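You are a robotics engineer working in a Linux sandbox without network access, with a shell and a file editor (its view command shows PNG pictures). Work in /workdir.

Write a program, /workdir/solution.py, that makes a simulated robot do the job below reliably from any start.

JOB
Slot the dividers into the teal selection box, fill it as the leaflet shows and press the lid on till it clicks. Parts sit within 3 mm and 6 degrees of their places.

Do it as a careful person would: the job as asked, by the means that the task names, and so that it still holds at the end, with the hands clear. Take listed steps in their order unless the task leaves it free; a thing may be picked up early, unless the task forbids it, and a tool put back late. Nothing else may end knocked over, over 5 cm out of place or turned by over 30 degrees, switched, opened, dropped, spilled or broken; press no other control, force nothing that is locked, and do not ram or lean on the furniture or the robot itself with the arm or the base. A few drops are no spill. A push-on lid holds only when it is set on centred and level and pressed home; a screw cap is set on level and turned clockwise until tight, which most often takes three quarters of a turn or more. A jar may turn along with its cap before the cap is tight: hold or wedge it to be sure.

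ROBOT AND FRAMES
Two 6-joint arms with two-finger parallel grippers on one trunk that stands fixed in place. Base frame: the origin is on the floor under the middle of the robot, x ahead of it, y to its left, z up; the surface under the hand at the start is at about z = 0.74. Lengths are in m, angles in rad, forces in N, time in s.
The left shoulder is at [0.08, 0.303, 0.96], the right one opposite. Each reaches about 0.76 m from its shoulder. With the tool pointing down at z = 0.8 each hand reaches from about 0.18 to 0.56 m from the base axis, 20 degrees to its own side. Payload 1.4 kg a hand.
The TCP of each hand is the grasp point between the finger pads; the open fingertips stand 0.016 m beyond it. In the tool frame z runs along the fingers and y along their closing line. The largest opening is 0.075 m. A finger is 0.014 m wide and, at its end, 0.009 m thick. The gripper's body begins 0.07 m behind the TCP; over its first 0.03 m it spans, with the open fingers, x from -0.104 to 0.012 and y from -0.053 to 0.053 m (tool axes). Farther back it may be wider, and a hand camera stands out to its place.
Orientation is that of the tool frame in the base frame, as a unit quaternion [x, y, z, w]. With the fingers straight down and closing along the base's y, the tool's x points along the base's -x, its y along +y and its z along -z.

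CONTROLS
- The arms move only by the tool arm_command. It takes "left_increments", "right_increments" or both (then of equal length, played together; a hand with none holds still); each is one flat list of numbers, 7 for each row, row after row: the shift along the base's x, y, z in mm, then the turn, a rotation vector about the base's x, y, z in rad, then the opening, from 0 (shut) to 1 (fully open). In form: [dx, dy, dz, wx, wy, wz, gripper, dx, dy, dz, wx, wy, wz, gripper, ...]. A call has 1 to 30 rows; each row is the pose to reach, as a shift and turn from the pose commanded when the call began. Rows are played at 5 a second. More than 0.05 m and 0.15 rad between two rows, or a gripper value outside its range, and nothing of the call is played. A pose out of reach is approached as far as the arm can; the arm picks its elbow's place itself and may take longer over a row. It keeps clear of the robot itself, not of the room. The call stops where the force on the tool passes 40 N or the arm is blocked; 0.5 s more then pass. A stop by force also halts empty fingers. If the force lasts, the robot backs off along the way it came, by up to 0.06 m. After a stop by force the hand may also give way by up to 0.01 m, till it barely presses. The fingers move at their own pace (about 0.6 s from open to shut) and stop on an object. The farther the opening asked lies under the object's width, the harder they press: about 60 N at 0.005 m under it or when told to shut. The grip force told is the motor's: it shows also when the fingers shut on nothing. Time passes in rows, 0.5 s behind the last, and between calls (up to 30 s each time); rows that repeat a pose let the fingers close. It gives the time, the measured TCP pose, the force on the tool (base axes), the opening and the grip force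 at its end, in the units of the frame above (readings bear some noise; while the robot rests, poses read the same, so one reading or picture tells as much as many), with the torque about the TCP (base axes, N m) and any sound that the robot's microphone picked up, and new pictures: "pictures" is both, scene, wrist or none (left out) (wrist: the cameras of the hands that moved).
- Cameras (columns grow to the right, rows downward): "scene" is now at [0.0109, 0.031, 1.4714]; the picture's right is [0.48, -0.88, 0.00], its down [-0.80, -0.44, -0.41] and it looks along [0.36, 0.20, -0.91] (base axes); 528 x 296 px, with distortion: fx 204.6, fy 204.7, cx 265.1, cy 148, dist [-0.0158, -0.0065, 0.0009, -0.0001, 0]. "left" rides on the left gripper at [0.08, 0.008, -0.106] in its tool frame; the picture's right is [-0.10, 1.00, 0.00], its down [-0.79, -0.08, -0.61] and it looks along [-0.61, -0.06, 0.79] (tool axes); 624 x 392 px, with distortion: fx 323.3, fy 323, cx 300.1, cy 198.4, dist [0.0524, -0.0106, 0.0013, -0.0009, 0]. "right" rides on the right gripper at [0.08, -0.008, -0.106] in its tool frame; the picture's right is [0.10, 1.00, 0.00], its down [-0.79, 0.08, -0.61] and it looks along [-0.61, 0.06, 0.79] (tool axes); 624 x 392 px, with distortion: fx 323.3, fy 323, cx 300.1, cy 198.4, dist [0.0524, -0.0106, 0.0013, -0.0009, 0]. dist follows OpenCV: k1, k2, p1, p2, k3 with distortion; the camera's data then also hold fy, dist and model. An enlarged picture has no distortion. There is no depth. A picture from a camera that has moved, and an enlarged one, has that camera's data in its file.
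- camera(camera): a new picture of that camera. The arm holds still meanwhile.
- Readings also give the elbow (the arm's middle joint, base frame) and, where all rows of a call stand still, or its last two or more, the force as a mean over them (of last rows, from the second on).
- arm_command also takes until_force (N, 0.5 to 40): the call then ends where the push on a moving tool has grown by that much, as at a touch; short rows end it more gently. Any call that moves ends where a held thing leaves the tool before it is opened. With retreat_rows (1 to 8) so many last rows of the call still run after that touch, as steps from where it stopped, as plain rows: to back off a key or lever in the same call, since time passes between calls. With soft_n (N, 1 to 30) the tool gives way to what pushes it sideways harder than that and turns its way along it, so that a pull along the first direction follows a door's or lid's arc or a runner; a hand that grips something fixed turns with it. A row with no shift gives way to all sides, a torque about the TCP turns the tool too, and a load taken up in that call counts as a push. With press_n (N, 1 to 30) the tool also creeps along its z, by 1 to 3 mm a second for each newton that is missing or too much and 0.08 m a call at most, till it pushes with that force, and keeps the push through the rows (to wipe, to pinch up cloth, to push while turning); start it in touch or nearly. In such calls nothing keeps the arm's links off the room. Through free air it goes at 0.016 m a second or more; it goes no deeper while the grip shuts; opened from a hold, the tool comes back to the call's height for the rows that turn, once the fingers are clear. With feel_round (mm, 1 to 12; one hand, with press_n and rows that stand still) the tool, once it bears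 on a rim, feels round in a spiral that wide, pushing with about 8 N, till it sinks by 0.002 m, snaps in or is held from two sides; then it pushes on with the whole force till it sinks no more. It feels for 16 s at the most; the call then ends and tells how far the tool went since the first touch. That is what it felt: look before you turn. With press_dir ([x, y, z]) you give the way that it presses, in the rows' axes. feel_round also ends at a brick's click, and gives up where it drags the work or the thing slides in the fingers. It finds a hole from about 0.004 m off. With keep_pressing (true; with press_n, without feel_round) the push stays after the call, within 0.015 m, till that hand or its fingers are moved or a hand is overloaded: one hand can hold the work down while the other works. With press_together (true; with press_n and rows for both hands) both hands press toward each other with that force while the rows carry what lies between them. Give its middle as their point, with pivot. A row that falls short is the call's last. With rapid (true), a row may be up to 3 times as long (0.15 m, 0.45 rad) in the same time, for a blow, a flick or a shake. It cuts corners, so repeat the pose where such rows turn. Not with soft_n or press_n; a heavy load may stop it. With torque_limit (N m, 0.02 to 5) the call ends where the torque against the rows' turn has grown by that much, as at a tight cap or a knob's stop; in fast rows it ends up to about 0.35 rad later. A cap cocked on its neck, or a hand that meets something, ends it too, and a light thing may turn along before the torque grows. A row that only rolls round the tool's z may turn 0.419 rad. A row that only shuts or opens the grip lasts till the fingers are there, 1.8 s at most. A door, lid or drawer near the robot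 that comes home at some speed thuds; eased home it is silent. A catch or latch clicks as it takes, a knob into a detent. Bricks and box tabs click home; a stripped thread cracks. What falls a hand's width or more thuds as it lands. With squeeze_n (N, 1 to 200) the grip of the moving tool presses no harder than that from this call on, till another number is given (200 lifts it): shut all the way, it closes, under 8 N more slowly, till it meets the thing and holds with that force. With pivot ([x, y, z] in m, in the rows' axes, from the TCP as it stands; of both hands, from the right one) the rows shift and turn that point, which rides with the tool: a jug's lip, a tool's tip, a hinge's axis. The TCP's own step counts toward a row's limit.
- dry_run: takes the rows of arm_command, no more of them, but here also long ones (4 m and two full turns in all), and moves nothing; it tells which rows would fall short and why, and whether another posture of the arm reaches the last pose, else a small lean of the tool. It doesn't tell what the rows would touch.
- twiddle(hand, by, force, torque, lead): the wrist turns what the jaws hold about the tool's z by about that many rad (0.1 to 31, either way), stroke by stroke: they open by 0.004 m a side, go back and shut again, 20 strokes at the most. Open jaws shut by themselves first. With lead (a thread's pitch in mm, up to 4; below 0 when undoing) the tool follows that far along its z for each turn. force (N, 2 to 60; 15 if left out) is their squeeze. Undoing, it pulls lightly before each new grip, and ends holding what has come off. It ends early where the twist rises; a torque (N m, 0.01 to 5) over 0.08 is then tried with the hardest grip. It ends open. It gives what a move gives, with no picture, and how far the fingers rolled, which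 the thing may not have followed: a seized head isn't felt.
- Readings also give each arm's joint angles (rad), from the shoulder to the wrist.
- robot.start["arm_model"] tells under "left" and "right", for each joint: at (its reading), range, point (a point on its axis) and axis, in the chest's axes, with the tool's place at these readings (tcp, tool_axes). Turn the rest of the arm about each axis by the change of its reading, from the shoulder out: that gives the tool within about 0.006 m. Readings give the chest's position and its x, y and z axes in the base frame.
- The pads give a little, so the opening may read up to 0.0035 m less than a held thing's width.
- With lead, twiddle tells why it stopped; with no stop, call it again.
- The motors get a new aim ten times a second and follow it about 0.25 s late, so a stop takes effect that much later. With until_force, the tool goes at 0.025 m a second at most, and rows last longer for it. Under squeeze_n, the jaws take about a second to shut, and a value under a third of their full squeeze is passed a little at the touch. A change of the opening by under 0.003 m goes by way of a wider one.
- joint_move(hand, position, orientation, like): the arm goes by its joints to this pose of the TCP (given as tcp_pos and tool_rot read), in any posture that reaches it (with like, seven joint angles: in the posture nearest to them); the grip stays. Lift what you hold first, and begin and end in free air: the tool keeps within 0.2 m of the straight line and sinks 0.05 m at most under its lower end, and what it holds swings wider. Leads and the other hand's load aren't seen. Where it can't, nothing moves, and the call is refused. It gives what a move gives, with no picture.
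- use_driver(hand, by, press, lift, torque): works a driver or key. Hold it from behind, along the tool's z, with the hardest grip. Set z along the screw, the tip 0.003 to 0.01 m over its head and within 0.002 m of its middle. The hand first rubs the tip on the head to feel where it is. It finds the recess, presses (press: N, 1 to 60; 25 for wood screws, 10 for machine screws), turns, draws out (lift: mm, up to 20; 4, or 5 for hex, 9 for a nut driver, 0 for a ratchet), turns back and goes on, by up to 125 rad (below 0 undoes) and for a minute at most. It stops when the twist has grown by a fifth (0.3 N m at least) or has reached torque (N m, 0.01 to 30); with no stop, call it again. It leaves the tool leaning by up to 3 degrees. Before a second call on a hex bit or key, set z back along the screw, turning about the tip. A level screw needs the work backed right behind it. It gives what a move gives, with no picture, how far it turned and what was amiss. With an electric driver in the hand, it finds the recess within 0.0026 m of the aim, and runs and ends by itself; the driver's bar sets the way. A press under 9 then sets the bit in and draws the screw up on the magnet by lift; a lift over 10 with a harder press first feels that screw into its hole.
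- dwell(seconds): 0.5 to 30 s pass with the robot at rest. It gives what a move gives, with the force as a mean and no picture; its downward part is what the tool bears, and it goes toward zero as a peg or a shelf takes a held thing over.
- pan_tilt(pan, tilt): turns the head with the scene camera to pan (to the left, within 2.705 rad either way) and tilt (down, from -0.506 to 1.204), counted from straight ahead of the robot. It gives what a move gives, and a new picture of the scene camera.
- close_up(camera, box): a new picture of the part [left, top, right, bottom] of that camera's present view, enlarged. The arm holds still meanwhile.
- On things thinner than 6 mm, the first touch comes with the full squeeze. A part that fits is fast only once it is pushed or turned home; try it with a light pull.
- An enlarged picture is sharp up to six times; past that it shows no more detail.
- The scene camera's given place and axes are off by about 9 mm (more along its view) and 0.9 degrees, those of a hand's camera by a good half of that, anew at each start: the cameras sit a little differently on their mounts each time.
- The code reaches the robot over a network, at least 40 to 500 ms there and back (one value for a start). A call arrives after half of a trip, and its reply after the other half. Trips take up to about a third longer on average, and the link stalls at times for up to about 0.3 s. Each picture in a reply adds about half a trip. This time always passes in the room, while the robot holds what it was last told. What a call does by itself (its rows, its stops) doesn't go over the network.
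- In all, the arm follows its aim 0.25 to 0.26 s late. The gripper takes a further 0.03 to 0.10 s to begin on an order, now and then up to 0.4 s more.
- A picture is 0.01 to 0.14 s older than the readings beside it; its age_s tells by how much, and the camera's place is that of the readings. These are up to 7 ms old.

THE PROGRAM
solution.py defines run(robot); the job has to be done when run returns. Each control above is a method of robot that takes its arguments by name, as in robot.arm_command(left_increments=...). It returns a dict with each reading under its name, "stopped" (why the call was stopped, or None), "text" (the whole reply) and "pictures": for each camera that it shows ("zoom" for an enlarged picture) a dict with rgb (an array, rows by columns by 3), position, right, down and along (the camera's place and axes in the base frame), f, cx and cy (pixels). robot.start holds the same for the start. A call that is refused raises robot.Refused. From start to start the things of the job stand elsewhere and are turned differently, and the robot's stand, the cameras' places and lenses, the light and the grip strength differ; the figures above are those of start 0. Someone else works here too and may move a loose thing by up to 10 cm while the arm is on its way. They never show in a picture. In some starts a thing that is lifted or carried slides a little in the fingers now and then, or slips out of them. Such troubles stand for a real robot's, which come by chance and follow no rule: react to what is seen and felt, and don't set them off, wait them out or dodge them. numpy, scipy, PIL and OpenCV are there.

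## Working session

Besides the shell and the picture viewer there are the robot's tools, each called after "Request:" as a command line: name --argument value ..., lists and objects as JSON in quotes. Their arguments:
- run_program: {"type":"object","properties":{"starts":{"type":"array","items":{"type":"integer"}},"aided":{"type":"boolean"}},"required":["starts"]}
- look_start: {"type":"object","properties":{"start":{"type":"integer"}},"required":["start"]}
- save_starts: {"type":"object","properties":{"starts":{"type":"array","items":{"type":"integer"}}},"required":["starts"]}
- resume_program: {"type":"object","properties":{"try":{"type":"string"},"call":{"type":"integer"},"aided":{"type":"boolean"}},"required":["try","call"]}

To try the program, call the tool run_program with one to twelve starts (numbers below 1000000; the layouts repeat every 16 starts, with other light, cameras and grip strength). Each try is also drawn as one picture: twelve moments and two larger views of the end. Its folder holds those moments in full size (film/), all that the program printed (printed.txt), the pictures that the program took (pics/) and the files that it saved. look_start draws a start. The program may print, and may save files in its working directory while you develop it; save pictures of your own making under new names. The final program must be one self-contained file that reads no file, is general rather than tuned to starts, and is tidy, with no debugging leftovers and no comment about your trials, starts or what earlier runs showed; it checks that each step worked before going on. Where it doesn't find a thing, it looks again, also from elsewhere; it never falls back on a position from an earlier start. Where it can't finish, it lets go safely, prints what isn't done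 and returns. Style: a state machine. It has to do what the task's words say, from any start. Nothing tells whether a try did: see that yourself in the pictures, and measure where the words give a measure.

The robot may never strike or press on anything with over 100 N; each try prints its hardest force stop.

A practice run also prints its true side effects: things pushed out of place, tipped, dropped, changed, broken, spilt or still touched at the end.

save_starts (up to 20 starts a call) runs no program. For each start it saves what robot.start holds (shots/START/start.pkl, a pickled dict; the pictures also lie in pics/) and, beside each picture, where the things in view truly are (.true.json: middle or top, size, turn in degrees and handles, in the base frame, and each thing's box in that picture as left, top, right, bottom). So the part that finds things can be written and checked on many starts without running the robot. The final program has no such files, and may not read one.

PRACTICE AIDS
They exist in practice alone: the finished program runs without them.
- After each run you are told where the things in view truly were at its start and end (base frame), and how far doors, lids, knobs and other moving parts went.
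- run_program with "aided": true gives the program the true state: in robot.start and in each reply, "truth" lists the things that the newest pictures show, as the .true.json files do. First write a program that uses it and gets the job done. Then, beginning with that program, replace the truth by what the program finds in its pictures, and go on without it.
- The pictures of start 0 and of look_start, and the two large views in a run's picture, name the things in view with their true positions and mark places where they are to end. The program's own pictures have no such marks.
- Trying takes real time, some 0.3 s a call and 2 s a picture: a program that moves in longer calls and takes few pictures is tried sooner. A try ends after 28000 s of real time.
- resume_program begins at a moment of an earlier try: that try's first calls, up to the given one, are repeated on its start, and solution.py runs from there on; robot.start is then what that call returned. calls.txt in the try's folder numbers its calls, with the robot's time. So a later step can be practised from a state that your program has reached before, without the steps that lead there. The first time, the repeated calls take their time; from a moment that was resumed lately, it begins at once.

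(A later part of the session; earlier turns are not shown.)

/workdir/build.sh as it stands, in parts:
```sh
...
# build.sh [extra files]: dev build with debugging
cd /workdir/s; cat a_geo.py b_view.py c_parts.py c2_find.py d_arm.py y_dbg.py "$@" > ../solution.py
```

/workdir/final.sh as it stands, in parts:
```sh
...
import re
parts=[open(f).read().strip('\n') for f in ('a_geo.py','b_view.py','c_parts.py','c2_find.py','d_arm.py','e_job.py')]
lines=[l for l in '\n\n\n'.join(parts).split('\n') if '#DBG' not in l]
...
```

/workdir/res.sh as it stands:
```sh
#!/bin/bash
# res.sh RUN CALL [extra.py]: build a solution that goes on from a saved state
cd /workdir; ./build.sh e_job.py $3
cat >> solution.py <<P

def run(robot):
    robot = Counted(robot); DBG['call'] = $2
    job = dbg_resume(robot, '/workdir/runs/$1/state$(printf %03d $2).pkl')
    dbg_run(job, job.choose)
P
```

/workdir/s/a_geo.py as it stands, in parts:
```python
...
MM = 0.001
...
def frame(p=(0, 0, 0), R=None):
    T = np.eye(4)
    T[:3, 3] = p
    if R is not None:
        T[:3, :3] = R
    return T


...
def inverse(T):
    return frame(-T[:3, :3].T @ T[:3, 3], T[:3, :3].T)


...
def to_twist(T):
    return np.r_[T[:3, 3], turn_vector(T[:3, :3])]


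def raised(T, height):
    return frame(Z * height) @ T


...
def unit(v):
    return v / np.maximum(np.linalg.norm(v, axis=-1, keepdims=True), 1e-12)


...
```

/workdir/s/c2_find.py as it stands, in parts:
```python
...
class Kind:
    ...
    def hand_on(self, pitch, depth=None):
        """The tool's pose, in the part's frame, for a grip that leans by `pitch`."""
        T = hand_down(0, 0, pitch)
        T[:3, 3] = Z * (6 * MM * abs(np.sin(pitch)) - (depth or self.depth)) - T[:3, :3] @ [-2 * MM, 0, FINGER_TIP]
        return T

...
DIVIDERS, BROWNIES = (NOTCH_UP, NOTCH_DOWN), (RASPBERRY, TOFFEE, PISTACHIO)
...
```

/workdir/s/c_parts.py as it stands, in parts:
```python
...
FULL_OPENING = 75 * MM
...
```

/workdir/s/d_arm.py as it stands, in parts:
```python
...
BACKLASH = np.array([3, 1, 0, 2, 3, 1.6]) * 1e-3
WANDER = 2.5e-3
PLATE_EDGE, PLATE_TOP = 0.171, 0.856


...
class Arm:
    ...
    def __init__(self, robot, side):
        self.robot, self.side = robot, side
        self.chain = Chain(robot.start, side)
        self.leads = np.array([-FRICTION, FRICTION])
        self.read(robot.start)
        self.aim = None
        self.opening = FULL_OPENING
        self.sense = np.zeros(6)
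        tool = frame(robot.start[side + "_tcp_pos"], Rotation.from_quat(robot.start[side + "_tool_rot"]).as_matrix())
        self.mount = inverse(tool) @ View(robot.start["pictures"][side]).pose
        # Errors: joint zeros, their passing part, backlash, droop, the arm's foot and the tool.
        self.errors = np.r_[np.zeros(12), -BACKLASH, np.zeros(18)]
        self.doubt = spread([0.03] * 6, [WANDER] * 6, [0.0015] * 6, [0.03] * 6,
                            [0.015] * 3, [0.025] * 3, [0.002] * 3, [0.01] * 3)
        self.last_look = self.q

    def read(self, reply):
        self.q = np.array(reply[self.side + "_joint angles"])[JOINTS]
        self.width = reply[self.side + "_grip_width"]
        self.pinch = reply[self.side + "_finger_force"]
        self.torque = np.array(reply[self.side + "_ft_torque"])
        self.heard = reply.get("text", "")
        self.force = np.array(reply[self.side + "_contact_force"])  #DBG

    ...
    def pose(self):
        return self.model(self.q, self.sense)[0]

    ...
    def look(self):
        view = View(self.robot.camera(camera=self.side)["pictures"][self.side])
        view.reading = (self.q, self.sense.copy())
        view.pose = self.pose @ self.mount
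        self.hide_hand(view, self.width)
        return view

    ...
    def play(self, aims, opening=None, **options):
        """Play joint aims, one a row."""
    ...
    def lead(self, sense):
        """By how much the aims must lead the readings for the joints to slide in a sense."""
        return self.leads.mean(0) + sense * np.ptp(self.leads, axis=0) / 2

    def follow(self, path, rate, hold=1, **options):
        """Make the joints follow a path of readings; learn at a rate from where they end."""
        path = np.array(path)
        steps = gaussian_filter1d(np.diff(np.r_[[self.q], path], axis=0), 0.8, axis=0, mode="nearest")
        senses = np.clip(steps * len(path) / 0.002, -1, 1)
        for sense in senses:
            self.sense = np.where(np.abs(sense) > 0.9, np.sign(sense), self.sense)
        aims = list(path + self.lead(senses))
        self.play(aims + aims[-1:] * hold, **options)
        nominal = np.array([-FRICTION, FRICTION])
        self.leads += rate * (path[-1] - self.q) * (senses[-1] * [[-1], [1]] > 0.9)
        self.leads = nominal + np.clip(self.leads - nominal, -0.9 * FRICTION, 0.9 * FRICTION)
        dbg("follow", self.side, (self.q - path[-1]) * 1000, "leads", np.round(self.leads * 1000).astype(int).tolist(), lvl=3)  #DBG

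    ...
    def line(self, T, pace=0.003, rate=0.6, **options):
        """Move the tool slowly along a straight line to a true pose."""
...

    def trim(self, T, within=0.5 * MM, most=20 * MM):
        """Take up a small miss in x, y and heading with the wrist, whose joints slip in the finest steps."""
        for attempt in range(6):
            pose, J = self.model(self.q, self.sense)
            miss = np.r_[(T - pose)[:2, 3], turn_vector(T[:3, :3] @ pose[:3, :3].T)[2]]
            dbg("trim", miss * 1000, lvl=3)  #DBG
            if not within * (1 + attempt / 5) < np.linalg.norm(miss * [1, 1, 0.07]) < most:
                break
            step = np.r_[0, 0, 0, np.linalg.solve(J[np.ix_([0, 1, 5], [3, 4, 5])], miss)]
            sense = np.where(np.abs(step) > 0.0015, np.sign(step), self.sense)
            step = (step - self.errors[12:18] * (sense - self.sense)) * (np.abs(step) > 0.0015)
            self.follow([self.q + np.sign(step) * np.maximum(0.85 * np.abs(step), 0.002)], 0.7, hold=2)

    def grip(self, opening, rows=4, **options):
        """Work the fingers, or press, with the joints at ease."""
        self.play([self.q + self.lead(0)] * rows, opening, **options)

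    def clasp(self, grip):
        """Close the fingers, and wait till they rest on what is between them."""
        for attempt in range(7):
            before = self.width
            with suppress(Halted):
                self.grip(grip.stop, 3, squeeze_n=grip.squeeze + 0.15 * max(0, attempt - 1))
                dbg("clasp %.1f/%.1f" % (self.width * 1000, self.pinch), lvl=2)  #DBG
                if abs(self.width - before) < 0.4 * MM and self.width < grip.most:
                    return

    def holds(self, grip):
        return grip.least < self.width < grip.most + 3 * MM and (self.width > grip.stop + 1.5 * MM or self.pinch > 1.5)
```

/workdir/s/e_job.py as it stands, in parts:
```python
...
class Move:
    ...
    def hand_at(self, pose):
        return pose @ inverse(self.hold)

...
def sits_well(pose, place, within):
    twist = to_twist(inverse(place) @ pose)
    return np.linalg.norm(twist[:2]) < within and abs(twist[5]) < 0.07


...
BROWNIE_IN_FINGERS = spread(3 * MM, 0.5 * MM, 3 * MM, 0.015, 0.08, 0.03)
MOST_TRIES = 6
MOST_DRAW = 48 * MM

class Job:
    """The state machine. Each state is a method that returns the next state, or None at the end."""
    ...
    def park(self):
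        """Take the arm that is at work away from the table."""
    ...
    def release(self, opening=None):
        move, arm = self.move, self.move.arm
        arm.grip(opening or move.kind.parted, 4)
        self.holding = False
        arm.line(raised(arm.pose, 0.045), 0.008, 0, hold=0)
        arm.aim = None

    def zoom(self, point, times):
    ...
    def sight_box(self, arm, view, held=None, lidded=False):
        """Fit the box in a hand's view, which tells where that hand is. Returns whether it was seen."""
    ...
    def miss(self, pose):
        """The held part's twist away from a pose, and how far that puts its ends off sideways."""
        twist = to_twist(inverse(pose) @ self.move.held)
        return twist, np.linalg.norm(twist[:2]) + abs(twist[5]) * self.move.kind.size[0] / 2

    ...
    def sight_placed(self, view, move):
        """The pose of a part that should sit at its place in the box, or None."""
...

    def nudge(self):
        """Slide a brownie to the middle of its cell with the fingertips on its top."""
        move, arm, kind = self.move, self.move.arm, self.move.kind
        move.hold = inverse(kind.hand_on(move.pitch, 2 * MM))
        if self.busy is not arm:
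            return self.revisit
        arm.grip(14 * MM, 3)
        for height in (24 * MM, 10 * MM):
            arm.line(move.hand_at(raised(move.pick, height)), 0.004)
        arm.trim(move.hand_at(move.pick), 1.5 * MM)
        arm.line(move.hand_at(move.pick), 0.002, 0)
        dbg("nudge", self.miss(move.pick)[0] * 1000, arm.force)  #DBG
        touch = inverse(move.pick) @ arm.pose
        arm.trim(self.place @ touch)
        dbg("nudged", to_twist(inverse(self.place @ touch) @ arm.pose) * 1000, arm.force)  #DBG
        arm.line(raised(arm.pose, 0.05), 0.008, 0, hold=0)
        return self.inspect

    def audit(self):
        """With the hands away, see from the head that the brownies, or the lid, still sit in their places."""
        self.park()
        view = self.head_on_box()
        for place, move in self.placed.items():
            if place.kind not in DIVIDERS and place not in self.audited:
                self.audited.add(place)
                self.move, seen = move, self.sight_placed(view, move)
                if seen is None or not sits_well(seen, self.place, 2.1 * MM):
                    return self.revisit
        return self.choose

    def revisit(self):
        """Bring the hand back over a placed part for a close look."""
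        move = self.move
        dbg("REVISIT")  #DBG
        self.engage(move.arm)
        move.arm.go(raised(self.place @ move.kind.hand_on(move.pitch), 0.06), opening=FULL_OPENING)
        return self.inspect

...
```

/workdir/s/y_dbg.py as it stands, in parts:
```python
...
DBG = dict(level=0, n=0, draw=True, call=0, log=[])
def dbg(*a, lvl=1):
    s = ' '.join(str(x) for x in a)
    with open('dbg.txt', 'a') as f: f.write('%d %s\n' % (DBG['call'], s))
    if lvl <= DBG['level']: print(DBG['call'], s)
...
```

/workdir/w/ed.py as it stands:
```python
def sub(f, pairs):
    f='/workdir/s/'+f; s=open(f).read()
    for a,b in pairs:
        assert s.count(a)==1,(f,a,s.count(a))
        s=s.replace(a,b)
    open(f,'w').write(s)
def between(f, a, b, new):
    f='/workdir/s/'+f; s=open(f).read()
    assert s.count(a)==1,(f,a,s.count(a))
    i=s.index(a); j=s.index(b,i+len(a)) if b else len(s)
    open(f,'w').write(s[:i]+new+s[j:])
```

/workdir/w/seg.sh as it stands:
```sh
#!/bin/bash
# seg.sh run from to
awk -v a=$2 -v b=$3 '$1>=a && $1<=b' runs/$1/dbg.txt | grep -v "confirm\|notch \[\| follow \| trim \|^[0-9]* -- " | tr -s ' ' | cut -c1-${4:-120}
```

```bash
cd /workdir && cat > w/nud.py <<'E'
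import sys,glob,re,numpy as np
np.set_printoptions(precision=1,suppress=True)
num=lambda s:[float(x) for x in re.findall(r'-?\d+\.\d*',s)]
for pat in sys.argv[1:]:
  for d in sorted(glob.glob('runs/%s_start*'%pat)):
    try: L=open(d+'/dbg.txt').read().split('\n')
    except: continue
    last=None;n=None;nd=None
    for l in L:
        if ' placed ' in l:
            v=num(l.split('world')[1]); 
            if n is not None:
                b=np.array(last[:2]);a=np.array(v[:2]);u=-b/np.linalg.norm(b)
                print(d[5:],l.split()[0],l.split()[2][:4],'before',b,'%.1f'%last[2],'moved %.1f of %.1f side %.1f'%((a-b)@u,np.linalg.norm(b),np.cross(u,a-b)),'touch z %.1f f %.1f'%(n[2],n[8]),'end',np.array(nd[:3]),np.array(nd[6:9]))
                n=None
            last=v
        if ' nudge [' in l: n=num(l)
        if ' nudged ' in l: nd=num(l)
E
python3 w/nud.py 049 045 042 043 044 2>/dev/null
```

```text
049_start237 241 toff before [0.5 2.2] -0.1 moved -0.1 of 2.3 side -0.0 touch z 4.1 f 3.9 end [-2.5  0.1 -2.2] [-2.   0.8 -0.8]
049_start237 251 toff before [0.5 2.3] -0.2 moved 0.5 of 2.4 side -0.3 touch z 4.1 f 1.8 end [-1.   0.4 -2. ] [-0.3  1.2  0.6]
049_start237 462 toff before [-0.4  2. ] -0.5 moved 1.9 of 2.0 side -0.3 touch z 1.7 f 4.4 end [-1.6  0.1 -1.8] [ 0.   1.1 -0.2]
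049_start237 482 pist before [-1.3 -2.4] -0.2 moved 1.2 of 2.7 side 0.3 touch z 4.5 f 5.3 end [ 0.3  0.9 -0.9] [-0.9 -1.1  0.5]
049_start237 492 pist before [-1.  -1.2] -0.0 moved 0.1 of 1.6 side -0.1 touch z 4.5 f 4.7 end [-0.1  0.6 -1.3] [-0.6 -1.3  0.6]
049_start237 511 pist before [ 1.5 -0.1] -0.3 moved 2.0 of 1.5 side -1.1 touch z 4.7 f 8.5 end [-1.8 -0.7 -1.4] [-1.4 -1.  -0.6]
049_start238 224 rasp before [-1.8 -3. ] -0.3 moved 0.2 of 3.5 side -0.2 touch z 4.8 f 3.6 end [-0.8  0.9 -1.7] [-1.6  0.4  0.6]
049_start238 235 rasp before [-1.5 -2.9] -0.5 moved 1.5 of 3.3 side 0.2 touch z 3.8 f 5.1 end [-1.3  0.4 -1.4] [-1.4 -0.6  0.1]
049_start238 282 toff before [-2. -2.] -0.2 moved -0.1 of 2.8 side -0.5 touch z 5.6 f 3.9 end [-1.   0.4 -0.6] [-1.1  1.1 -0.3]
049_start238 293 toff before [-1.7 -2.4] -0.5 moved 0.1 of 2.9 side 0.4 touch z 5.1 f 5.6 end [-0.7  0.5 -0.2] [-2.4  2.5  0.5]
049_start238 306 toff before [-2.  -2.1] -0.4 moved 0.1 of 2.9 side -0.1 touch z 5.0 f 4.5 end [-1.2  0.4 -1.4] [-4.7  4.   0.1]
049_start238 323 toff before [-1.8 -2.1] -0.3 moved 0.3 of 2.8 side 0.5 touch z 4.5 f 4.7 end [-0.6  1.7 -1.1] [-2.4  1.8 -0.1]
049_start238 372 toff before [-0.8 -2.2] -0.3 moved -0.3 of 2.3 side 0.2 touch z 6.7 f 2.7 end [-0.   0.5 -0.8] [ 0.3 -1.  -0.2]
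049_start238 385 toff before [-1.1 -2.4] -0.0 moved 0.4 of 2.6 side 0.2 touch z 4.4 f 4.6 end [-0.4 -0.2 -1.7] [-1.   3.   0.6]
049_start238 394 toff before [-1.1 -2. ] -0.3 moved 0.2 of 2.3 side -0.2 touch z 5.0 f 3.4 end [-0.7 -0.2 -1.3] [-0.8  2.   0. ]
049_start238 439 toff before [-1.9 -0.4] -0.2 moved -0.1 of 1.9 side 0.1 touch z 4.9 f 4.0 end [ 0.   0.5 -0.5] [ 1.4 -2.1  0.5]
049_start238 449 toff before [-2.  -0.3] -0.1 moved -0.2 of 2.0 side 0.0 touch z 4.1 f 4.5 end [-0.7  0.4 -0.9] [-0.6  0.8  0.7]
049_start238 459 toff before [-2.2 -0.3] -0.2 moved 0.2 of 2.2 side -0.1 touch z 3.6 f 4.8 end [-0.5  0.5 -0.4] [ 1.3 -2.3  0.9]
049_start238 495 toff before [1.5 1.5] -0.4 moved -0.1 of 2.1 side -0.3 touch z 3.4 f 4.1 end [-0.9  0.6 -1.9] [-2.2  2.8  0.3]
049_start238 507 toff before [1.4 1.8] 0.0 moved 0.1 of 2.3 side -0.0 touch z 4.1 f 4.7 end [ 0.  -0.7 -0.4] [-2.7  1.7  0.1]
049_start238 517 toff before [1.3 1.7] 0.1 moved 2.8 of 2.1 side 1.6 touch z 4.5 f 3.7 end [ 0.2  0.6 -1. ] [-1.2  0.6  0.8]
049_start238 667 toff before [-2.2 -1.9] -0.6 moved 0.2 of 2.9 side -0.3 touch z 4.4 f 4.1 end [-0.6  0.7 -0.8] [ 0.  -1.4 -0.3]
049_start238 680 toff before [-1.9 -2. ] -0.8 moved 0.0 of 2.8 side 0.0 touch z 3.8 f 4.6 end [-1.6  0.3 -1.4] [-3.3  1.8 -1. ]
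049_start238 692 toff before [-1.9 -2. ] -0.5 moved 0.1 of 2.8 side -0.1 touch z 3.7 f 3.3 end [-1.3  0.7 -1.3] [-1.   0.  -0.4]
049_start238 703 toff before [-1.8 -2. ] -0.5 moved -0.0 of 2.7 side 0.5 touch z 4.8 f 4.8 end [-1.   0.  -1.3] [-3.5  2.7  0.5]
049_start238 722 toff before [-0.7 -1.9] -0.6 moved 0.0 of 2.0 side -0.1 touch z 4.3 f 3.5 end [-1.  -0.4 -1.7] [ 0.2 -1.   0.1]
049_start238 732 toff before [-0.6 -1.9] -0.2 moved 0.3 of 2.0 side 0.2 touch z 4.8 f 4.1 end [-0.5  0.6 -0.1] [-3.3  4.9  0.1]
049_start238 745 toff before [-0.7 -1.6] -0.5 moved -0.0 of 1.7 side 0.3 touch z 4.4 f 3.8 end [-1.   0.4 -0.8] [ 0.3 -0.9  0.2]
049_start238 754 toff before [-1.  -1.5] -0.2 moved 0.3 of 1.8 side -0.1 touch z 4.1 f 4.9 end [-1.1  0.5 -1.3] [-5.   5.9  0.7]
049_start241 228 rasp before [-2.   0.8] 0.0 moved 0.1 of 2.2 side -0.1 touch z 4.5 f 3.5 end [-0.1  0.3 -1. ] [-0.7  0.8  0.6]
049_start241 240 rasp before [-1.9  0.7] 0.1 moved 0.1 of 2.0 side 0.3 touch z 4.2 f 4.5 end [ 0.1 -0.2 -1.6] [-0.7  1.   0.9]
049_start241 381 toff before [-1.3  5.3] -0.4 moved 2.1 of 5.5 side 0.0 touch z 1.9 f 4.5 end [-1.4 -0.1 -2.4] [-0.1  0.   0.8]
049_start241 394 toff before [-0.8  3.3] -0.3 moved 1.2 of 3.4 side 0.1 touch z 2.3 f 4.6 end [-1.1  0.2 -1.8] [ 4.8 -3.4  0.5]
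049_start241 406 toff before [-0.4  2.2] -0.4 moved 0.8 of 2.2 side -0.5 touch z 1.6 f 4.5 end [-0.1  0.4 -1. ] [ 3.4 -2.8  0.8]
049_start241 456 toff before [-2.1  0.2] 0.2 moved 0.2 of 2.1 side 0.0 touch z 3.6 f 4.5 end [ 0.2  0.3 -1.4] [ 2.1 -2.9  0.7]
049_start242 278 toff before [0.2 2.1] 0.0 moved 1.3 of 2.1 side -1.0 touch z 3.7 f 5.2 end [ 0.1 -0.  -0.9] [ 2.1 -3.7  0.4]
049_start242 319 toff before [-1.9 -2.3] -0.4 moved 0.5 of 3.0 side -0.2 touch z 3.3 f 4.8 end [ 0.1 -0.1 -0.9] [-1.5  1.3  0.3]
049_start242 331 toff before [-1.4 -2. ] -0.4 moved 1.8 of 2.4 side -1.0 touch z 2.7 f 3.2 end [-0.4 -0.2 -2.2] [-1.4  0.5 -0.7]
049_start242 375 toff before [-2.1  0.5] 0.1 moved 1.1 of 2.2 side -0.2 touch z 3.1 f 4.6 end [ 1.   0.4 -0.9] [-0.1  0.7 -0.1]
049_start242 421 toff before [-0.2  1.9] -0.1 moved 2.5 of 1.9 side -0.8 touch z 2.9 f 5.0 end [ 0.1 -0.3 -1.3] [ 1.3 -0.9  0.4]
049_start244 318 toff before [-1.7  0.5] -0.1 moved 0.2 of 1.8 side -0.1 touch z 3.5 f 5.2 end [ 1.1  0.5 -1. ] [-0.7 -0.2  0.4]
049_start244 504 pist before [-2.4  0.1] 0.3 moved 0.5 of 2.4 side -0.8 touch z 5.5 f 5.3 end [ 0.2 -0.6 -1.3] [ 2.7 -1.   1.5]
049_start244 515 pist before [-1.9 -0.7] -0.3 moved 0.2 of 2.0 side 0.2 touch z 5.1 f 5.9 end [ 0.3 -0.3 -1.6] [ 0.  -0.9 -0.2]
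049_start245 234 toff before [-2.6  0.9] -0.2 moved 1.9 of 2.8 side 0.2 touch z 3.3 f 4.4 end [ 0.3 -0.9 -1.2] [-1.7  2.1  1.4]
049_start246 495 toff before [0.  1.8] -0.3 moved -0.2 of 1.8 side 0.1 touch z 5.6 f 4.4 end [-0.7 -0.2 -1.8] [-2.7  2.4  0.2]
049_start246 504 toff before [0.1 2. ] -0.2 moved 0.8 of 2.0 side -0.1 touch z 3.3 f 4.4 end [-1.   0.1 -1.6] [-0.3  0.2  0.7]
049_start247 284 toff before [ 1.7 -0.5] 0.1 moved 0.2 of 1.8 side -0.4 touch z 4.3 f 3.9 end [-1.2 -0.4 -0.7] [ 1.2  0.  -1.7]
045_start201 307 toff before [-1.9 -0. ] -0.2 moved -0.1 of 1.9 side -0.3 touch z 3.7 f 4.1 end [ 0.5  0.3 -0.4] [ 1.2 -0.5  0.4]
045_start201 316 toff before [-2.  -0.3] -0.1 moved 0.1 of 2.0 side -0.0 touch z 2.5 f 4.7 end [ 0.5  0.2 -0.9] [-1.4  1.4  1.3]
045_start201 406 pist before [0.6 1.9] -0.0 moved 0.4 of 2.0 side 0.2 touch z 5.0 f 5.1 end [-0.8  0.3 -1.2] [-1.1 -0.2  0.7]
045_start212 276 toff before [1.7 1.6] 0.3 moved 0.8 of 2.3 side 0.2 touch z 3.5 f 4.8 end [ 0.2  0.9 -1.4] [ 0.7 -0.4  0. ]
045_start212 360 toff before [-2.3  0.1] -0.2 moved 0.3 of 2.3 side 0.0 touch z 2.3 f 5.5 end [ 0.5  0.5 -0.9] [0.8 0.  1.5]
045_start212 372 toff before [-2.   0.1] -0.2 moved 1.0 of 2.0 side -0.0 touch z 3.5 f 5.0 end [ 0.4  0.4 -0.5] [ 0.5 -0.3 -1. ]
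045_start212 419 toff before [-1.4  2. ] -0.4 moved 1.1 of 2.4 side -1.2 touch z 2.9 f 4.6 end [ 0.7 -0.3 -0.8] [-0.5  0.9  1.1]
045_start212 536 toff before [-1.6  1.5] -0.2 moved 1.5 of 2.2 side -0.9 touch z 2.9 f 5.8 end [-0.  -1.2 -1.4] [-0.8  0.4  1.8]
045_start214 252 toff before [-0.   2.7] -0.1 moved 0.1 of 2.7 side -0.4 touch z 4.4 f 4.4 end [-0.6  0.  -2.2] [-3.   3.1 -0.1]
045_start214 260 toff before [-0.4  2.6] -0.3 moved 0.7 of 2.6 side 0.3 touch z 3.7 f 4.9 end [-1.5  0.2 -1.4] [ 1.9 -0.9  0.9]
045_start214 480 pist before [-1.2 -1.4] -0.1 moved 0.2 of 1.8 side -0.1 touch z 4.4 f 5.3 end [-0.3 -0.1 -1.8] [-3.3  5.4 -1. ]
045_start214 502 pist before [-1.1 -1.3] -0.1 moved -0.1 of 1.7 side 0.1 touch z 4.1 f 5.5 end [ 0.3 -0.2 -0.6] [-1.1  0.4  0. ]
045_start214 513 pist before [-1.2 -1.3] -0.0 moved 0.1 of 1.8 side 0.1 touch z 4.1 f 3.9 end [-0.3 -0.8 -0.9] [-1.5  1.2  0.1]
045_start214 524 pist before [-1.2 -1.2] -0.2 moved 0.4 of 1.7 side -0.2 touch z 3.4 f 5.2 end [-0.3 -0.6 -1.2] [-3.5  4.5  0.3]
045_start215 286 toff before [-2.2 -1.1] -0.5 moved 0.3 of 2.5 side -0.1 touch z 4.7 f 4.4 end [-0.8 -0.6 -2. ] [-3.1  2.9 -0.2]
045_start215 301 toff before [-1.9 -1.1] -0.6 moved 0.0 of 2.2 side -0.1 touch z 2.2 f 3.8 end [-2.   0.6 -1.2] [-3.6  4.4 -0.9]
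045_start215 310 toff before [-1.8 -1.2] -0.7 moved 0.2 of 2.2 side -0.1 touch z 3.5 f 4.9 end [-0.2 -0.1 -1.5] [-3.1  5.5 -1.5]
045_start215 461 pist before [ 1.8 -0.9] 0.3 moved 0.8 of 2.0 side -0.5 touch z 4.8 f 5.2 end [-1.6  0.4 -2.1] [-1.3  2.1  0.1]
045_start215 540 toff before [-0.3 -1.3] -0.2 moved 0.4 of 1.3 side -0.0 touch z 5.3 f 4.2 end [-0.2  0.3 -0.7] [-1.3  1.6  0.1]
045_start216 444 pist before [-0.   3.6] 0.3 moved 1.5 of 3.6 side -0.1 touch z 4.0 f 5.3 end [ 0.8 -0.1 -1.6] [ 2.5 -3.6  0.7]
045_start216 458 pist before [-0.1  2.1] 0.1 moved 1.3 of 2.1 side -0.6 touch z 4.7 f 4.6 end [ 0.9 -0.  -0.9] [-0.5  2.3  0.3]
045_start218 312 toff before [-1.3 -2.3] -1.4 moved 2.2 of 2.6 side -0.1 touch z 3.8 f 5.0 end [ 0.2  0.3 -1. ] [-4.5  2.7 -0.6]
045_start218 348 toff before [-0.2  2. ] -0.2 moved 1.2 of 2.0 side -0.2 touch z 3.9 f 4.6 end [ 0.6 -0.4 -0.1] [0.  0.6 0.1]
045_start218 472 rasp before [1.3 0.6] -0.1 moved -0.1 of 1.4 side -0.0 touch z 3.4 f 4.4 end [-0.8  0.  -0.7] [-4.2  2.7 -0.4]
045_start218 484 rasp before [1.4 0.7] -0.1 moved 0.4 of 1.6 side -0.4 touch z 2.5 f 4.3 end [-0.5 -0.  -2.1] [ 0.1  0.  -1.5]
045_start222 205 rasp before [1.2 1.6] 0.1 moved 0.1 of 2.0 side -0.2 touch z 5.4 f 4.6 end [-0.5 -0.6 -1.7] [-3.9  4.5  0.5]
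045_start222 305 toff before [-1.9 -0.2] -0.1 moved -0.2 of 1.9 side -0.1 touch z 5.0 f 3.9 end [ 0.2  0.3 -1. ] [-0.4  1.2 -0.3]
045_start222 314 toff before [-2.1 -0.3] 0.0 moved -0.1 of 2.1 side 0.1 touch z 4.4 f 3.8 end [-0.4  0.5 -1. ] [-0.9  1.4  0.6]
045_start222 325 toff before [-2.2 -0.2] 0.0 moved 0.1 of 2.2 side 0.1 touch z 3.8 f 4.2 end [-0.4 -0.4 -1.5] [-1.5  1.7  0.5]
045_start222 363 toff before [-0.   2.1] -0.3 moved 2.7 of 2.1 side -0.4 touch z 4.3 f 3.6 end [-0.4  0.2 -1.4] [0.3 1.4 0. ]
045_start222 443 pist before [-3.   1.1] -1.9 moved 0.7 of 3.2 side 0.1 touch z 3.9 f 7.0 end [-1.3 -0.2 -1.2] [-1.5 -0.3 -0.6]
045_start222 457 pist before [-2.3  1. ] -1.7 moved 0.4 of 2.5 side 0.3 touch z 4.0 f 6.4 end [-0.1 -0.8 -1.3] [-2.9 -0.7 -0.6]
045_start222 471 pist before [-1.8  1.1] -1.4 moved 0.3 of 2.1 side 0.1 touch z 5.2 f 6.0 end [ 0.  -1.1 -1.3] [-3.6 -0.4 -1.6]
045_start222 576 rasp before [1.1 1. ] 0.2 moved -0.0 of 1.5 side 0.1 touch z 3.8 f 3.7 end [-1.2 -0.5 -4.4] [-2.4  1.9 -0.6]
045_start222 587 rasp before [1.2 0.9] 0.2 moved 0.1 of 1.5 side -0.1 touch z 3.6 f 3.5 end [-1.2  0.6 -1.6] [-2.1  2.3  0.4]
045_start222 609 toff before [-0.3  2.2] 0.1 moved 0.9 of 2.2 side -0.2 touch z 3.8 f 3.6 end [-0.1 -0.3 -0.6] [ 1.5 -2.   0.7]
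043_start203 231 toff before [-0.4 -2.1] -0.5 moved 0.2 of 2.1 side 0.1 touch z 5.3 f 3.0 end [-0.6  0.6  0.1] [-1.1  0.7 -0.1]
043_start203 244 toff before [-0.5 -1.9] -0.5 moved 0.5 of 2.0 side 0.5 touch z 3.4 f 4.6 end [-1.2 -0.8 -0.9] [ 0.3 -1.   0.2]
043_start205 416 pist before [-0.7 -2.6] 0.3 moved 2.5 of 2.7 side 0.0 touch z 4.9 f 7.6 end [-2.2 -0.8 -1. ] [-1.   1.6 -1.6]
043_start205 528 toff before [ 2.  -0.4] 0.0 moved 1.0 of 2.0 side -0.7 touch z 3.1 f 4.0 end [-0.7  0.5 -0.8] [-2.5  3.4  0.3]
043_start206 463 pist before [-1.6 -3.5] 0.7 moved 2.1 of 3.8 side 0.6 touch z 4.9 f 5.4 end [-0.4 -0.3 -2.1] [-0.1 -0.4 -0.8]
043_start207 508 toff before [-2.2 -0.3] -0.7 moved 2.0 of 2.2 side 0.6 touch z 4.0 f 3.5 end [ 0.2 -0.1 -1. ] [ 2.1 -1.8  0.9]
044_start208 436 toff before [-0.1  1.5] -0.4 moved 0.1 of 1.5 side -0.1 touch z 2.7 f 5.2 end [ 1.  -0.4 -0.7] [ 2.3 -0.4  1.3]
044_start209 389 toff before [0.9 1.9] 0.1 moved 1.5 of 2.1 side 0.5 touch z 3.5 f 5.3 end [ 0.5  0.7 -0.9] [ 0.3 -0.8 -0.9]
044_start209 428 pist before [2.  0.6] 0.3 moved 0.3 of 2.1 side -0.3 touch z 4.9 f 3.4 end [-2.5  0.3 -0.9] [ 1.1 -1.7  0.1]
044_start209 565 pist before [-2.2  1.1] 0.9 moved 0.3 of 2.5 side 0.1 touch z 5.1 f 6.4 end [-0.2  0.3 -1.7] [-2.5  2.1 -0.1]
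044_start209 577 pist before [-1.9  1.1] 0.7 moved 1.1 of 2.2 side -0.4 touch z 4.5 f 6.5 end [-0.5 -0.7 -1.6] [-4.7  3.1  1.1]
044_start210 297 toff before [-1.9  0.8] -0.0 moved 0.5 of 2.1 side -0.3 touch z 3.2 f 5.3 end [ 0.5  0.7 -1.4] [-0.3  0.2  1. ]
```

```bash
cd /workdir && cp -r s s_bak_049 && python3 - <<'E'
import sys; sys.path.insert(0,'w')
from ed import *
between('d_arm.py','    def clasp(self, grip):','    def holds(self, grip):','''    def clasp(self, grip):
        """Close the fingers, and squeeze harder by steps till they rest firmly on what is between them."""
        squeeze = grip.squeeze
        for attempt in range(8):
            before = self.width
            with suppress(Halted):
                self.grip(grip.stop, 3, squeeze_n=squeeze)
                dbg("clasp %.1f/%.1f" % (self.width * 1000, self.pinch), lvl=2)  #DBG
                if abs(self.width - before) > 0.4 * MM:
                    squeeze += 0.15 * (attempt > 0)
                elif self.width < grip.stop + MM or self.pinch > FIRM_PINCH:
                    return
                else:
                    squeeze += 0.5

''')
sub('d_arm.py',[('WANDER = 2.5e-3\n','WANDER = 2.5e-3\nFIRM_PINCH = 1.9\n')])
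between('e_job.py','    def nudge(self):','    def audit(self):','''    def nudge(self):
        """Slide a brownie to the middle of its cell with the fingertips on its top, watching it as it goes."""
        move, arm, kind = self.move, self.move.arm, self.move.kind
        move.hold = inverse(kind.hand_on(move.pitch, NUDGE_DEPTH))
        if self.busy is not arm:
            return self.revisit
        arm.grip(14 * MM, 3)
        for height in (24 * MM, 10 * MM):
            arm.line(move.hand_at(raised(move.pick, height)), 0.004)
        arm.trim(move.hand_at(move.pick), 1.5 * MM)
        arm.line(move.hand_at(move.pick), 0.002, 0)
        dbg("nudge", self.miss(move.pick)[0] * 1000, arm.force)  #DBG
        for _ in range(4):
            view = arm.look()
            self.sight_box(arm, view)
            seen = self.sight_placed(view, move)
            if seen is None or sits_well(seen, self.place, 0.8 * MM) or self.miss(seen)[1] > 9 * MM:
                break
            arm.trim(self.place @ inverse(seen) @ arm.pose, 0.4 * MM)
            dbg("nudged", self.miss(self.place)[0] * 1000, arm.force)  #DBG
        arm.line(raised(arm.pose, 0.05), 0.008, 0, hold=0)
        return self.inspect

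''')
sub('e_job.py',[('MOST_TRIES = 6\n','NUDGE_DEPTH = 2 * MM\nMOST_TRIES = 6\n')])
E
cat > s/x17.py <<'E'

def choose(self):
    global NUDGE_DEPTH
    rng = np.random.default_rng(1)
    places = [p for p in self.placed if p.kind in BROWNIES]
    for i in range(12):
        p = places[(i * 2) % len(places)]
        self.move = move = self.placed[p]
        NUDGE_DEPTH = (2, 5, 8)[i % 3] * MM
        self.revisit(); arm = move.arm
        def see():
            arm.grip(FULL_OPENING, 3); view = arm.look(); self.sight_box(arm, view); return self.sight_placed(view, move)
        seen = see()
        if seen is None: continue
        home = p.pose.copy()
        now = (inverse(self.box @ home) @ seen)[:2, 3]
        while True:
            a = rng.uniform(0, 6.28); tgt = now + 2.5 * MM * np.array([np.cos(a), np.sin(a)])
            if np.abs(tgt).max() < 2.5 * MM: break
        p.pose = home @ frame([*tgt, 0])
        move.pick = seen
        c = DBG['call']
        dbg('=== nudge test', i, NUDGE_DEPTH)
        self.nudge()
        seen = see()
        print(i, p.kind.name[:4], 'depth', NUDGE_DEPTH * 1000, 'calls', DBG['call'] - c, 'left', None if seen is None else to_twist(inverse(self.place) @ seen)[[0, 1, 5]] * 1000)
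        p.pose = home
    self.park()
Job.choose = choose
E
ls runs/049_start238/state*; grep "== 13\|== 12" runs/049_start238/dbg.txt
```

```text
runs/049_start238/state040.pkl
runs/049_start238/state066.pkl
runs/049_start238/state101.pkl
runs/049_start238/state141.pkl
runs/049_start238/state172.pkl
runs/049_start238/state235.pkl
runs/049_start238/state323.pkl
runs/049_start238/state394.pkl
runs/049_start238/state459.pkl
runs/049_start238/state517.pkl
runs/049_start238/state553.pkl
runs/049_start238/state580.pkl
runs/049_start238/state615.pkl
runs/049_start238/state650.pkl
runs/049_start238/state703.pkl
runs/049_start238/state754.pkl
runs/049_start238/state757.pkl
runs/049_start238/state784.pkl
runs/049_start238/state787.pkl
615 == 12 pistachio blondie left [412.6 188.6 774.5] yaw 5>1 pitch 0.1
757 == 13 lid right [ 508.3 -356.7  773.5] yaw 87>91 pitch 0.0
```

```bash
cd /workdir && python3 - <<'E'
import sys; sys.path.insert(0,'w')
from ed import *
sub('d_arm.py',[('elif self.width < grip.stop + MM or self.pinch > FIRM_PINCH:','elif self.width < grip.stop + MM or (self.width < grip.most and self.pinch > FIRM_PINCH):')])
E
./res.sh 049_start238 757 x17.py; tail -5 solution.py
```

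```text
def run(robot):
    robot = Counted(robot); DBG['call'] = 757
    job = dbg_resume(robot, '/workdir/runs/049_start238/state757.pkl')
    dbg_run(job, job.choose)
```

Request:
resume_program --try "049_start238" --call 757

```text
start 238: the program ran to its end; ended at 1502 s after 292 calls; force stops 0; side effects: none; picture: runs/051_start238/film.png
truly, at the start (base frame, m): 
truly, at the end (base frame, m): cream divider middle [0.364, -0.115, 0.761], turned -90.0 degrees; cream divider middle [0.417, -0.115, 0.761], turned -90.0 degrees; cream divider middle [0.39, -0.089, 0.761], turned -180.0 degrees; cream divider middle [0.39, -0.141, 0.761], turned -180.0 degrees; raspberry brownie middle [0.391, -0.117, 0.765], turned -90.0 degrees; toffee brownie middle [0.387, -0.067, 0.765], turned -180.0 degrees; toffee brownie middle [0.39, -0.169, 0.765], turned -90.0 degrees; toffee brownie middle [0.338, -0.116, 0.765], turned 180.0 degrees; toffee brownie middle [0.444, -0.113, 0.765], turned 179.0 degrees; pistachio blondie middle [0.444, -0.166, 0.765], turned -90.0 degrees; pistachio blondie middle [0.34, -0.062, 0.765], turned -90.0 degrees; pistachio blondie middle [0.338, -0.166, 0.765], turned -90.0 degrees; pistachio blondie middle [0.44, -0.066, 0.765], turned -90.0 degrees; clear lid middle [0.506, -0.352, 0.756], turned 86.0 degrees; pink tip cover middle [0.346, 0.41, 0.761], turned -90.0 degrees; white screw ring middle [0.346, 0.47, 0.753], turned -90.0 degrees
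0 rasp depth 2.0 calls 20 left [  2.1  -1.3 -17.4]
1 toff depth 5.0 calls 23 left [  1.2   0.9 -22.4]
2 toff depth 8.0 calls 30 left [ 0.3 -6.1  0.2]
3 pist depth 2.0 calls 22 left [-2.   0.   2.5]
4 pist depth 5.0 calls 23 left [ 1.7  0.9 -6.4]
5 toff depth 8.0 calls 10 left [  2.8   0.7 -14.6]
6 toff depth 2.0 calls 9 left [ -0.1  -0.6 -10.5]
7 pist depth 5.0 calls 19 left [-0.5  0.6 -9.4]
8 pist depth 8.0 calls 23 left [ 0.1 -1.4  3.4]
9 rasp depth 2.0 calls 23 left [  1.7  -0.1 -10.4]
10 toff depth 5.0 calls 20 left [ -0.1   1.2 -11.8]
11 toff depth 8.0 calls 25 left [ 2.2 -1.2 -6.9]
```

```bash
cd /workdir && w/seg.sh 051_start238 0 900 130 | grep -v " box " | head -120
```

```text
758 REVISIT
762 placed raspber [0. 0.] world [ 0.4 -3. ] -0.9 deg share 1.00
762 === nudge test 0 0.002
766 nudge [ 1.9 0.1 4.1 2.2 -4.9 -2.3] [-0.3 -0.6 3.8]
767 placed raspber [ 1.9 -1.1] world [-1.6 -1. ] -1.1 deg share 1.00
769 nudged [ 1.9 1.8 6.4 6.5 -3.4 0.8] [-3.7 3.9 0.1]
770 placed raspber [ 1.9 -1.1] world [-1.7 -0.3] -1.1 deg share 0.98
772 nudged [ 1.1 2.1 5.8 4.6 -0.9 18.2] [-0.6 2.1 0.8]
773 placed raspber [ 1.9 -1.1] world [-1.5 -0.1] -1.2 deg share 1.00
775 nudged [ 1.8 2.8 6.4 1.8 -4. 39. ] [ 1.8 -2.5 0.8]
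776 placed raspber [ 1.9 -1.1] world [-1.5 -0.3] -1.2 deg share 1.00
779 nudged [ 1.1 3.6 5.4 9.9 5.1 58.9] [-3.4 2.6 -0.7]
782 placed raspber [ 1.9 -1.1] world [-1.3 -2.1] -1.0 deg share 1.00
782 REVISIT
785 placed toffee [52.3 0. ] world [1.5 2.6] -2.0 deg share 0.96
785 === nudge test 1 0.005
789 nudge [ 1. 0. 5.2 0.6 -2.8 -3.5] [ 0.4 -0.8 4.6]
790 placed toffee [51.4 1.8] world [ 1.1 -0.1] -2.0 deg share 0.60
796 nudged [ 2.8 -1.5 8.5 -26.3 -1.9 -1.7] [-2. 3. -1.2]
797 placed toffee [51.4 1.8] world [ 1.1 -0.3] -1.4 deg share 0.65
800 nudged [ 1.7 -0. 7.5 -29.5 4. 24.1] [-1.3 1.1 1. ]
801 placed toffee [51.4 1.8] world [ 0.9 -0.4] -1.5 deg share 0.60
802 nudged [ 0.1 -0.2 6.8 -37.9 9.1 42.9] [0. 1.1 0.1]
803 placed toffee [51.4 1.8] world [ 0.7 -0.5] -1.1 deg share 0.59
805 nudged [ -0.3 -0. 7.3 -44.9 11.9 61.2] [-1.7 3.4 0.1]
808 placed toffee [51.4 1.8] world [1.2 0.9] -1.3 deg share 0.96
808 REVISIT
811 placed toffee [ 0. 52.3] world [-1.2 -1.6] -0.4 deg share 0.82
811 === nudge test 2 0.008
817 nudge [-0.6 0.4 5.5 -0.3 -0.7 3.1] [ 2.9 -2.7 7.4]
818 placed toffee [ 1.3 51.1] world [ 1.5 -0. ] 0.1 deg share 0.62
824 nudged [ 0.6 -4.2 10.2 -5. -0.7 -3.3] [-2.1 2.3 -0.3]
825 placed toffee [ 1.3 51.1] world [ 1.4 -0.1] -0.3 deg share 0.63
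830 nudged [ 0.1 -3.9 9.8 -9.8 -0.3 2.6] [ 2.8 -2.7 -0.3]
831 placed toffee [ 1.3 51.1] world [ 1.4 -0.2] 0.1 deg share 0.56
834 nudged [ -0.1 -5. 10.7 -15.5 -1.1 5. ] [ 0.1 -0.1 -0.2]
835 placed toffee [ 1.3 51.1] world [ 1.2 -0.2] -0.1 deg share 0.53
838 nudged [ -0.9 -6.8 10.4 -25.4 -0.7 8. ] [-3.6 3.2 0.6]
841 placed toffee [ 1.3 51.1] world [-6.1 -0.4] 0.0 deg share 0.72
841 REVISIT
844 placed pistach [-52.3 -52.3] world [-0.5 0.8] 0.0 deg share 1.00
844 === nudge test 3 0.002
850 nudge [ 1.8 0.6 5.2 0.2 -8. 1.4] [1.5 0.3 4.8]
851 placed pistach [-52.7 -54. ] world [-1.4 2.9] 0.4 deg share 0.97
853 nudged [ 2.8 2.2 8.5 6.8 -26.5 -5.8] [-1.4 2.1 -0.5]
854 placed pistach [-52.7 -54. ] world [-1.1 2.2] 0.5 deg share 0.74
859 nudged [ 4.2 2.1 8.6 6.8 -36.3 -18.6] [-1.3 1.5 0.7]
860 placed pistach [-52.7 -54. ] world [-1. 2.5] 0.6 deg share 0.78
862 nudged [ 6.8 2. 9.5 11. -46. -28.4] [ 1. -1.3 0.1]
863 placed pistach [-52.7 -54. ] world [-1.1 2.7] 0.6 deg share 0.73
866 placed pistach [-52.7 -54. ] world [0. 2.] 0.1 deg share 1.00
866 REVISIT
869 placed pistach [-52.3 52.3] world [ 2. -2.2] -0.2 deg share 1.00
869 === nudge test 4 0.005
873 nudge [ 0.5 -2. 7.9 -4.3 -5.5 -1.3] [0. 0. 5.3]
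874 placed pistach [-51.5 52.3] world [ 0.9 -2.1] -0.2 deg share 0.91
879 nudged [ 0.7 -1.5 10.3 12.4 -9.5 4.1] [-1. 2.8 -1.2]
880 placed pistach [-51.5 52.3] world [-0.5 -1.9] -0.1 deg share 0.92
882 nudged [ 1. 0.9 9.4 26. -14. 6. ] [ 0.4 1. -0.8]
883 placed pistach [-51.5 52.3] world [-0.6 -1.9] -0.3 deg share 0.93
888 nudged [ 2. 2.7 9.9 37.7 -21.7 11.4] [-1.2 1.5 -0.7]
889 placed pistach [-51.5 52.3] world [0.3 0.5] -0.1 deg share 0.96
892 placed pistach [-51.5 52.3] world [1.6 0.9] -0.4 deg share 1.00
892 REVISIT
895 placed toffee [ 0. -52.3] world [-1.1 -1.2] -1.0 deg share 0.81
895 === nudge test 5 0.008
```

```bash
cd /workdir && python3 - <<'E'
import sys; sys.path.insert(0,'w')
from ed import *
sub('d_arm.py',[('''    def follow(self, path, rate, hold=1, **options):
        """Make the joints follow a path of readings; learn at a rate from where they end."""
''','''    def follow(self, path, rate, hold=1, bearing=False, **options):
        """Make the joints follow a path of readings; learn at a rate from where they end.
        When bearing on something, the shoulder and the elbow keep their aims, and with them the push."""
'''),
('''        aims = list(path + self.lead(senses))
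        self.play(aims + aims[-1:] * hold, **options)
''','''        aims = list(np.where(bearing & (np.arange(6) < 3), self.joint_aim, path + self.lead(senses)))
        self.joint_aim = aims[-1]
        self.play(aims + aims[-1:] * hold, **options)
'''),
('''    def trim(self, T, within=0.5 * MM, most=20 * MM):''','''    def trim(self, T, within=0.5 * MM, most=20 * MM, bearing=False):'''),
('''0.002)], 0.7, hold=2)''','''0.002)], 0.7, 2, bearing)'''),
('''        self.aim = None
        self.opening = FULL_OPENING
''','''        self.aim, self.joint_aim = None, self.q
        self.opening = FULL_OPENING
''')])
between('e_job.py','    def nudge(self):','    def audit(self):','''    def nudge(self):
        """Slide a brownie to the middle of its cell with the fingertips on its top."""
        move, arm, kind = self.move, self.move.arm, self.move.kind
        move.hold = inverse(kind.hand_on(move.pitch, NUDGE_DEPTH))
        if self.busy is not arm:
            return self.revisit
        arm.grip(14 * MM, 3)
        for height in (24 * MM, 12 * MM):
            arm.line(move.hand_at(raised(move.pick, height)), 0.004)
        arm.trim(move.hand_at(move.pick), 1.5 * MM)
        arm.line(move.hand_at(move.pick), 0.002, 0)
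        dbg("nudge", self.miss(move.pick)[0] * 1000, arm.force)  #DBG
        touch = inverse(move.pick) @ arm.pose
        arm.trim(self.place @ touch, bearing=True)
        dbg("nudged", to_twist(inverse(self.place @ touch) @ arm.pose) * 1000, arm.force)  #DBG
        arm.grip(14 * MM, 2)
        arm.line(raised(arm.pose, 0.05), 0.008, 0, hold=0)
        return self.inspect

''')
sub('y_dbg.py',[("arm.aim = None\n","arm.aim = None; arm.joint_aim = arm.q\n")])
E
sed -i 's/range(12)/range(18)/; s/(2, 5, 8)\[i % 3\]/(1, 3, 5)[i % 3]/; s/(i \* 2) % len/(i * 2 + i \/\/ 9) % len/' s/x17.py
python3 - <<'E'
s=open('/workdir/s/x17.py').read()
s=s.replace("        move.pick = seen\n","        move.pick = seen; want = -to_twist(inverse(self.place) @ seen)[:2]\n")
s=s.replace("'left', None if seen is None else to_twist(inverse(self.place) @ seen)[[0, 1, 5]] * 1000)","'left along/side/yaw', None if seen is None else np.r_[np.array([unit(want), unit(want)[::-1] * [1, -1]]) @ to_twist(inverse(self.place) @ seen)[:2], to_twist(inverse(self.place) @ seen)[5]] * 1000)")
open('/workdir/s/x17.py','w').write(s)
E
./res.sh 049_start238 757 x17.py
```

```text
(no output)
```

Request:
resume_program --try "049_start238" --call 757

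```text
start 238: the program ran to its end; ended at 1608 s after 317 calls; force stops 0; side effects: none; picture: runs/052_start238/film.png
truly, at the start (base frame, m): 
truly, at the end (base frame, m): cream divider middle [0.363, -0.115, 0.761], turned -90.0 degrees; cream divider middle [0.416, -0.114, 0.761], turned -90.0 degrees; cream divider middle [0.39, -0.088, 0.761], turned -180.0 degrees; cream divider middle [0.39, -0.141, 0.761], turned -180.0 degrees; raspberry brownie middle [0.391, -0.116, 0.765], turned -91.0 degrees; toffee brownie middle [0.39, -0.063, 0.765], turned 180.0 degrees; toffee brownie middle [0.389, -0.167, 0.765], turned -90.0 degrees; toffee brownie middle [0.337, -0.115, 0.765], turned 179.0 degrees; toffee brownie middle [0.445, -0.113, 0.765], turned 179.0 degrees; pistachio blondie middle [0.443, -0.165, 0.765], turned -91.0 degrees; pistachio blondie middle [0.339, -0.064, 0.765], turned -90.0 degrees; pistachio blondie middle [0.338, -0.168, 0.765], turned -90.0 degrees; pistachio blondie middle [0.44, -0.066, 0.765], turned -90.0 degrees; clear lid middle [0.506, -0.352, 0.756], turned 86.0 degrees; pink tip cover middle [0.346, 0.41, 0.761], turned -90.0 degrees; white screw ring middle [0.346, 0.47, 0.753], turned -90.0 degrees
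0 rasp depth 1.0 calls 14 left along/side/yaw [-2.3 -0.  -6.3]
1 toff depth 3.0 calls 15 left along/side/yaw [ -2.3  -0.1 -28. ]
2 toff depth 5.0 calls 14 left along/side/yaw [-1.7  0.3 -5.6]
3 pist depth 1.0 calls 10 left along/side/yaw [-0.2  0.3  2.1]
4 pist depth 3.0 calls 13 left along/side/yaw [-2.3 -0.3 -4. ]
5 toff depth 5.0 calls 16 left along/side/yaw [ -2.   -0.2 -14.5]
6 toff depth 1.0 calls 14 left along/side/yaw [-2.5  0.  -5.2]
7 pist depth 3.0 calls 15 left along/side/yaw [ -1.   -0.6 -12.1]
8 pist depth 5.0 calls 13 left along/side/yaw [-2.1  0.6 -1.3]
9 toff depth 1.0 calls 14 left along/side/yaw [ -1.8  -0.2 -14.7]
10 toff depth 3.0 calls 15 left along/side/yaw [-1.9  0.2 -7. ]
11 pist depth 5.0 calls 14 left along/side/yaw [ -2.2   0.5 -15.2]
12 pist depth 1.0 calls 12 left along/side/yaw [-2.2 -0.1  0.1]
13 rasp depth 3.0 calls 14 left along/side/yaw [ -2.1  -0.1 -12.5]
14 toff depth 5.0 calls 14 left along/side/yaw [ -1.4  -0.3 -25.5]
15 toff depth 1.0 calls 13 left along/side/yaw [-2.1  0.1 -4. ]
16 pist depth 3.0 calls 15 left along/side/yaw [-2.1  0.9  5.4]
17 pist depth 5.0 calls 15 left along/side/yaw [-1.8  0.  -5.2]
```

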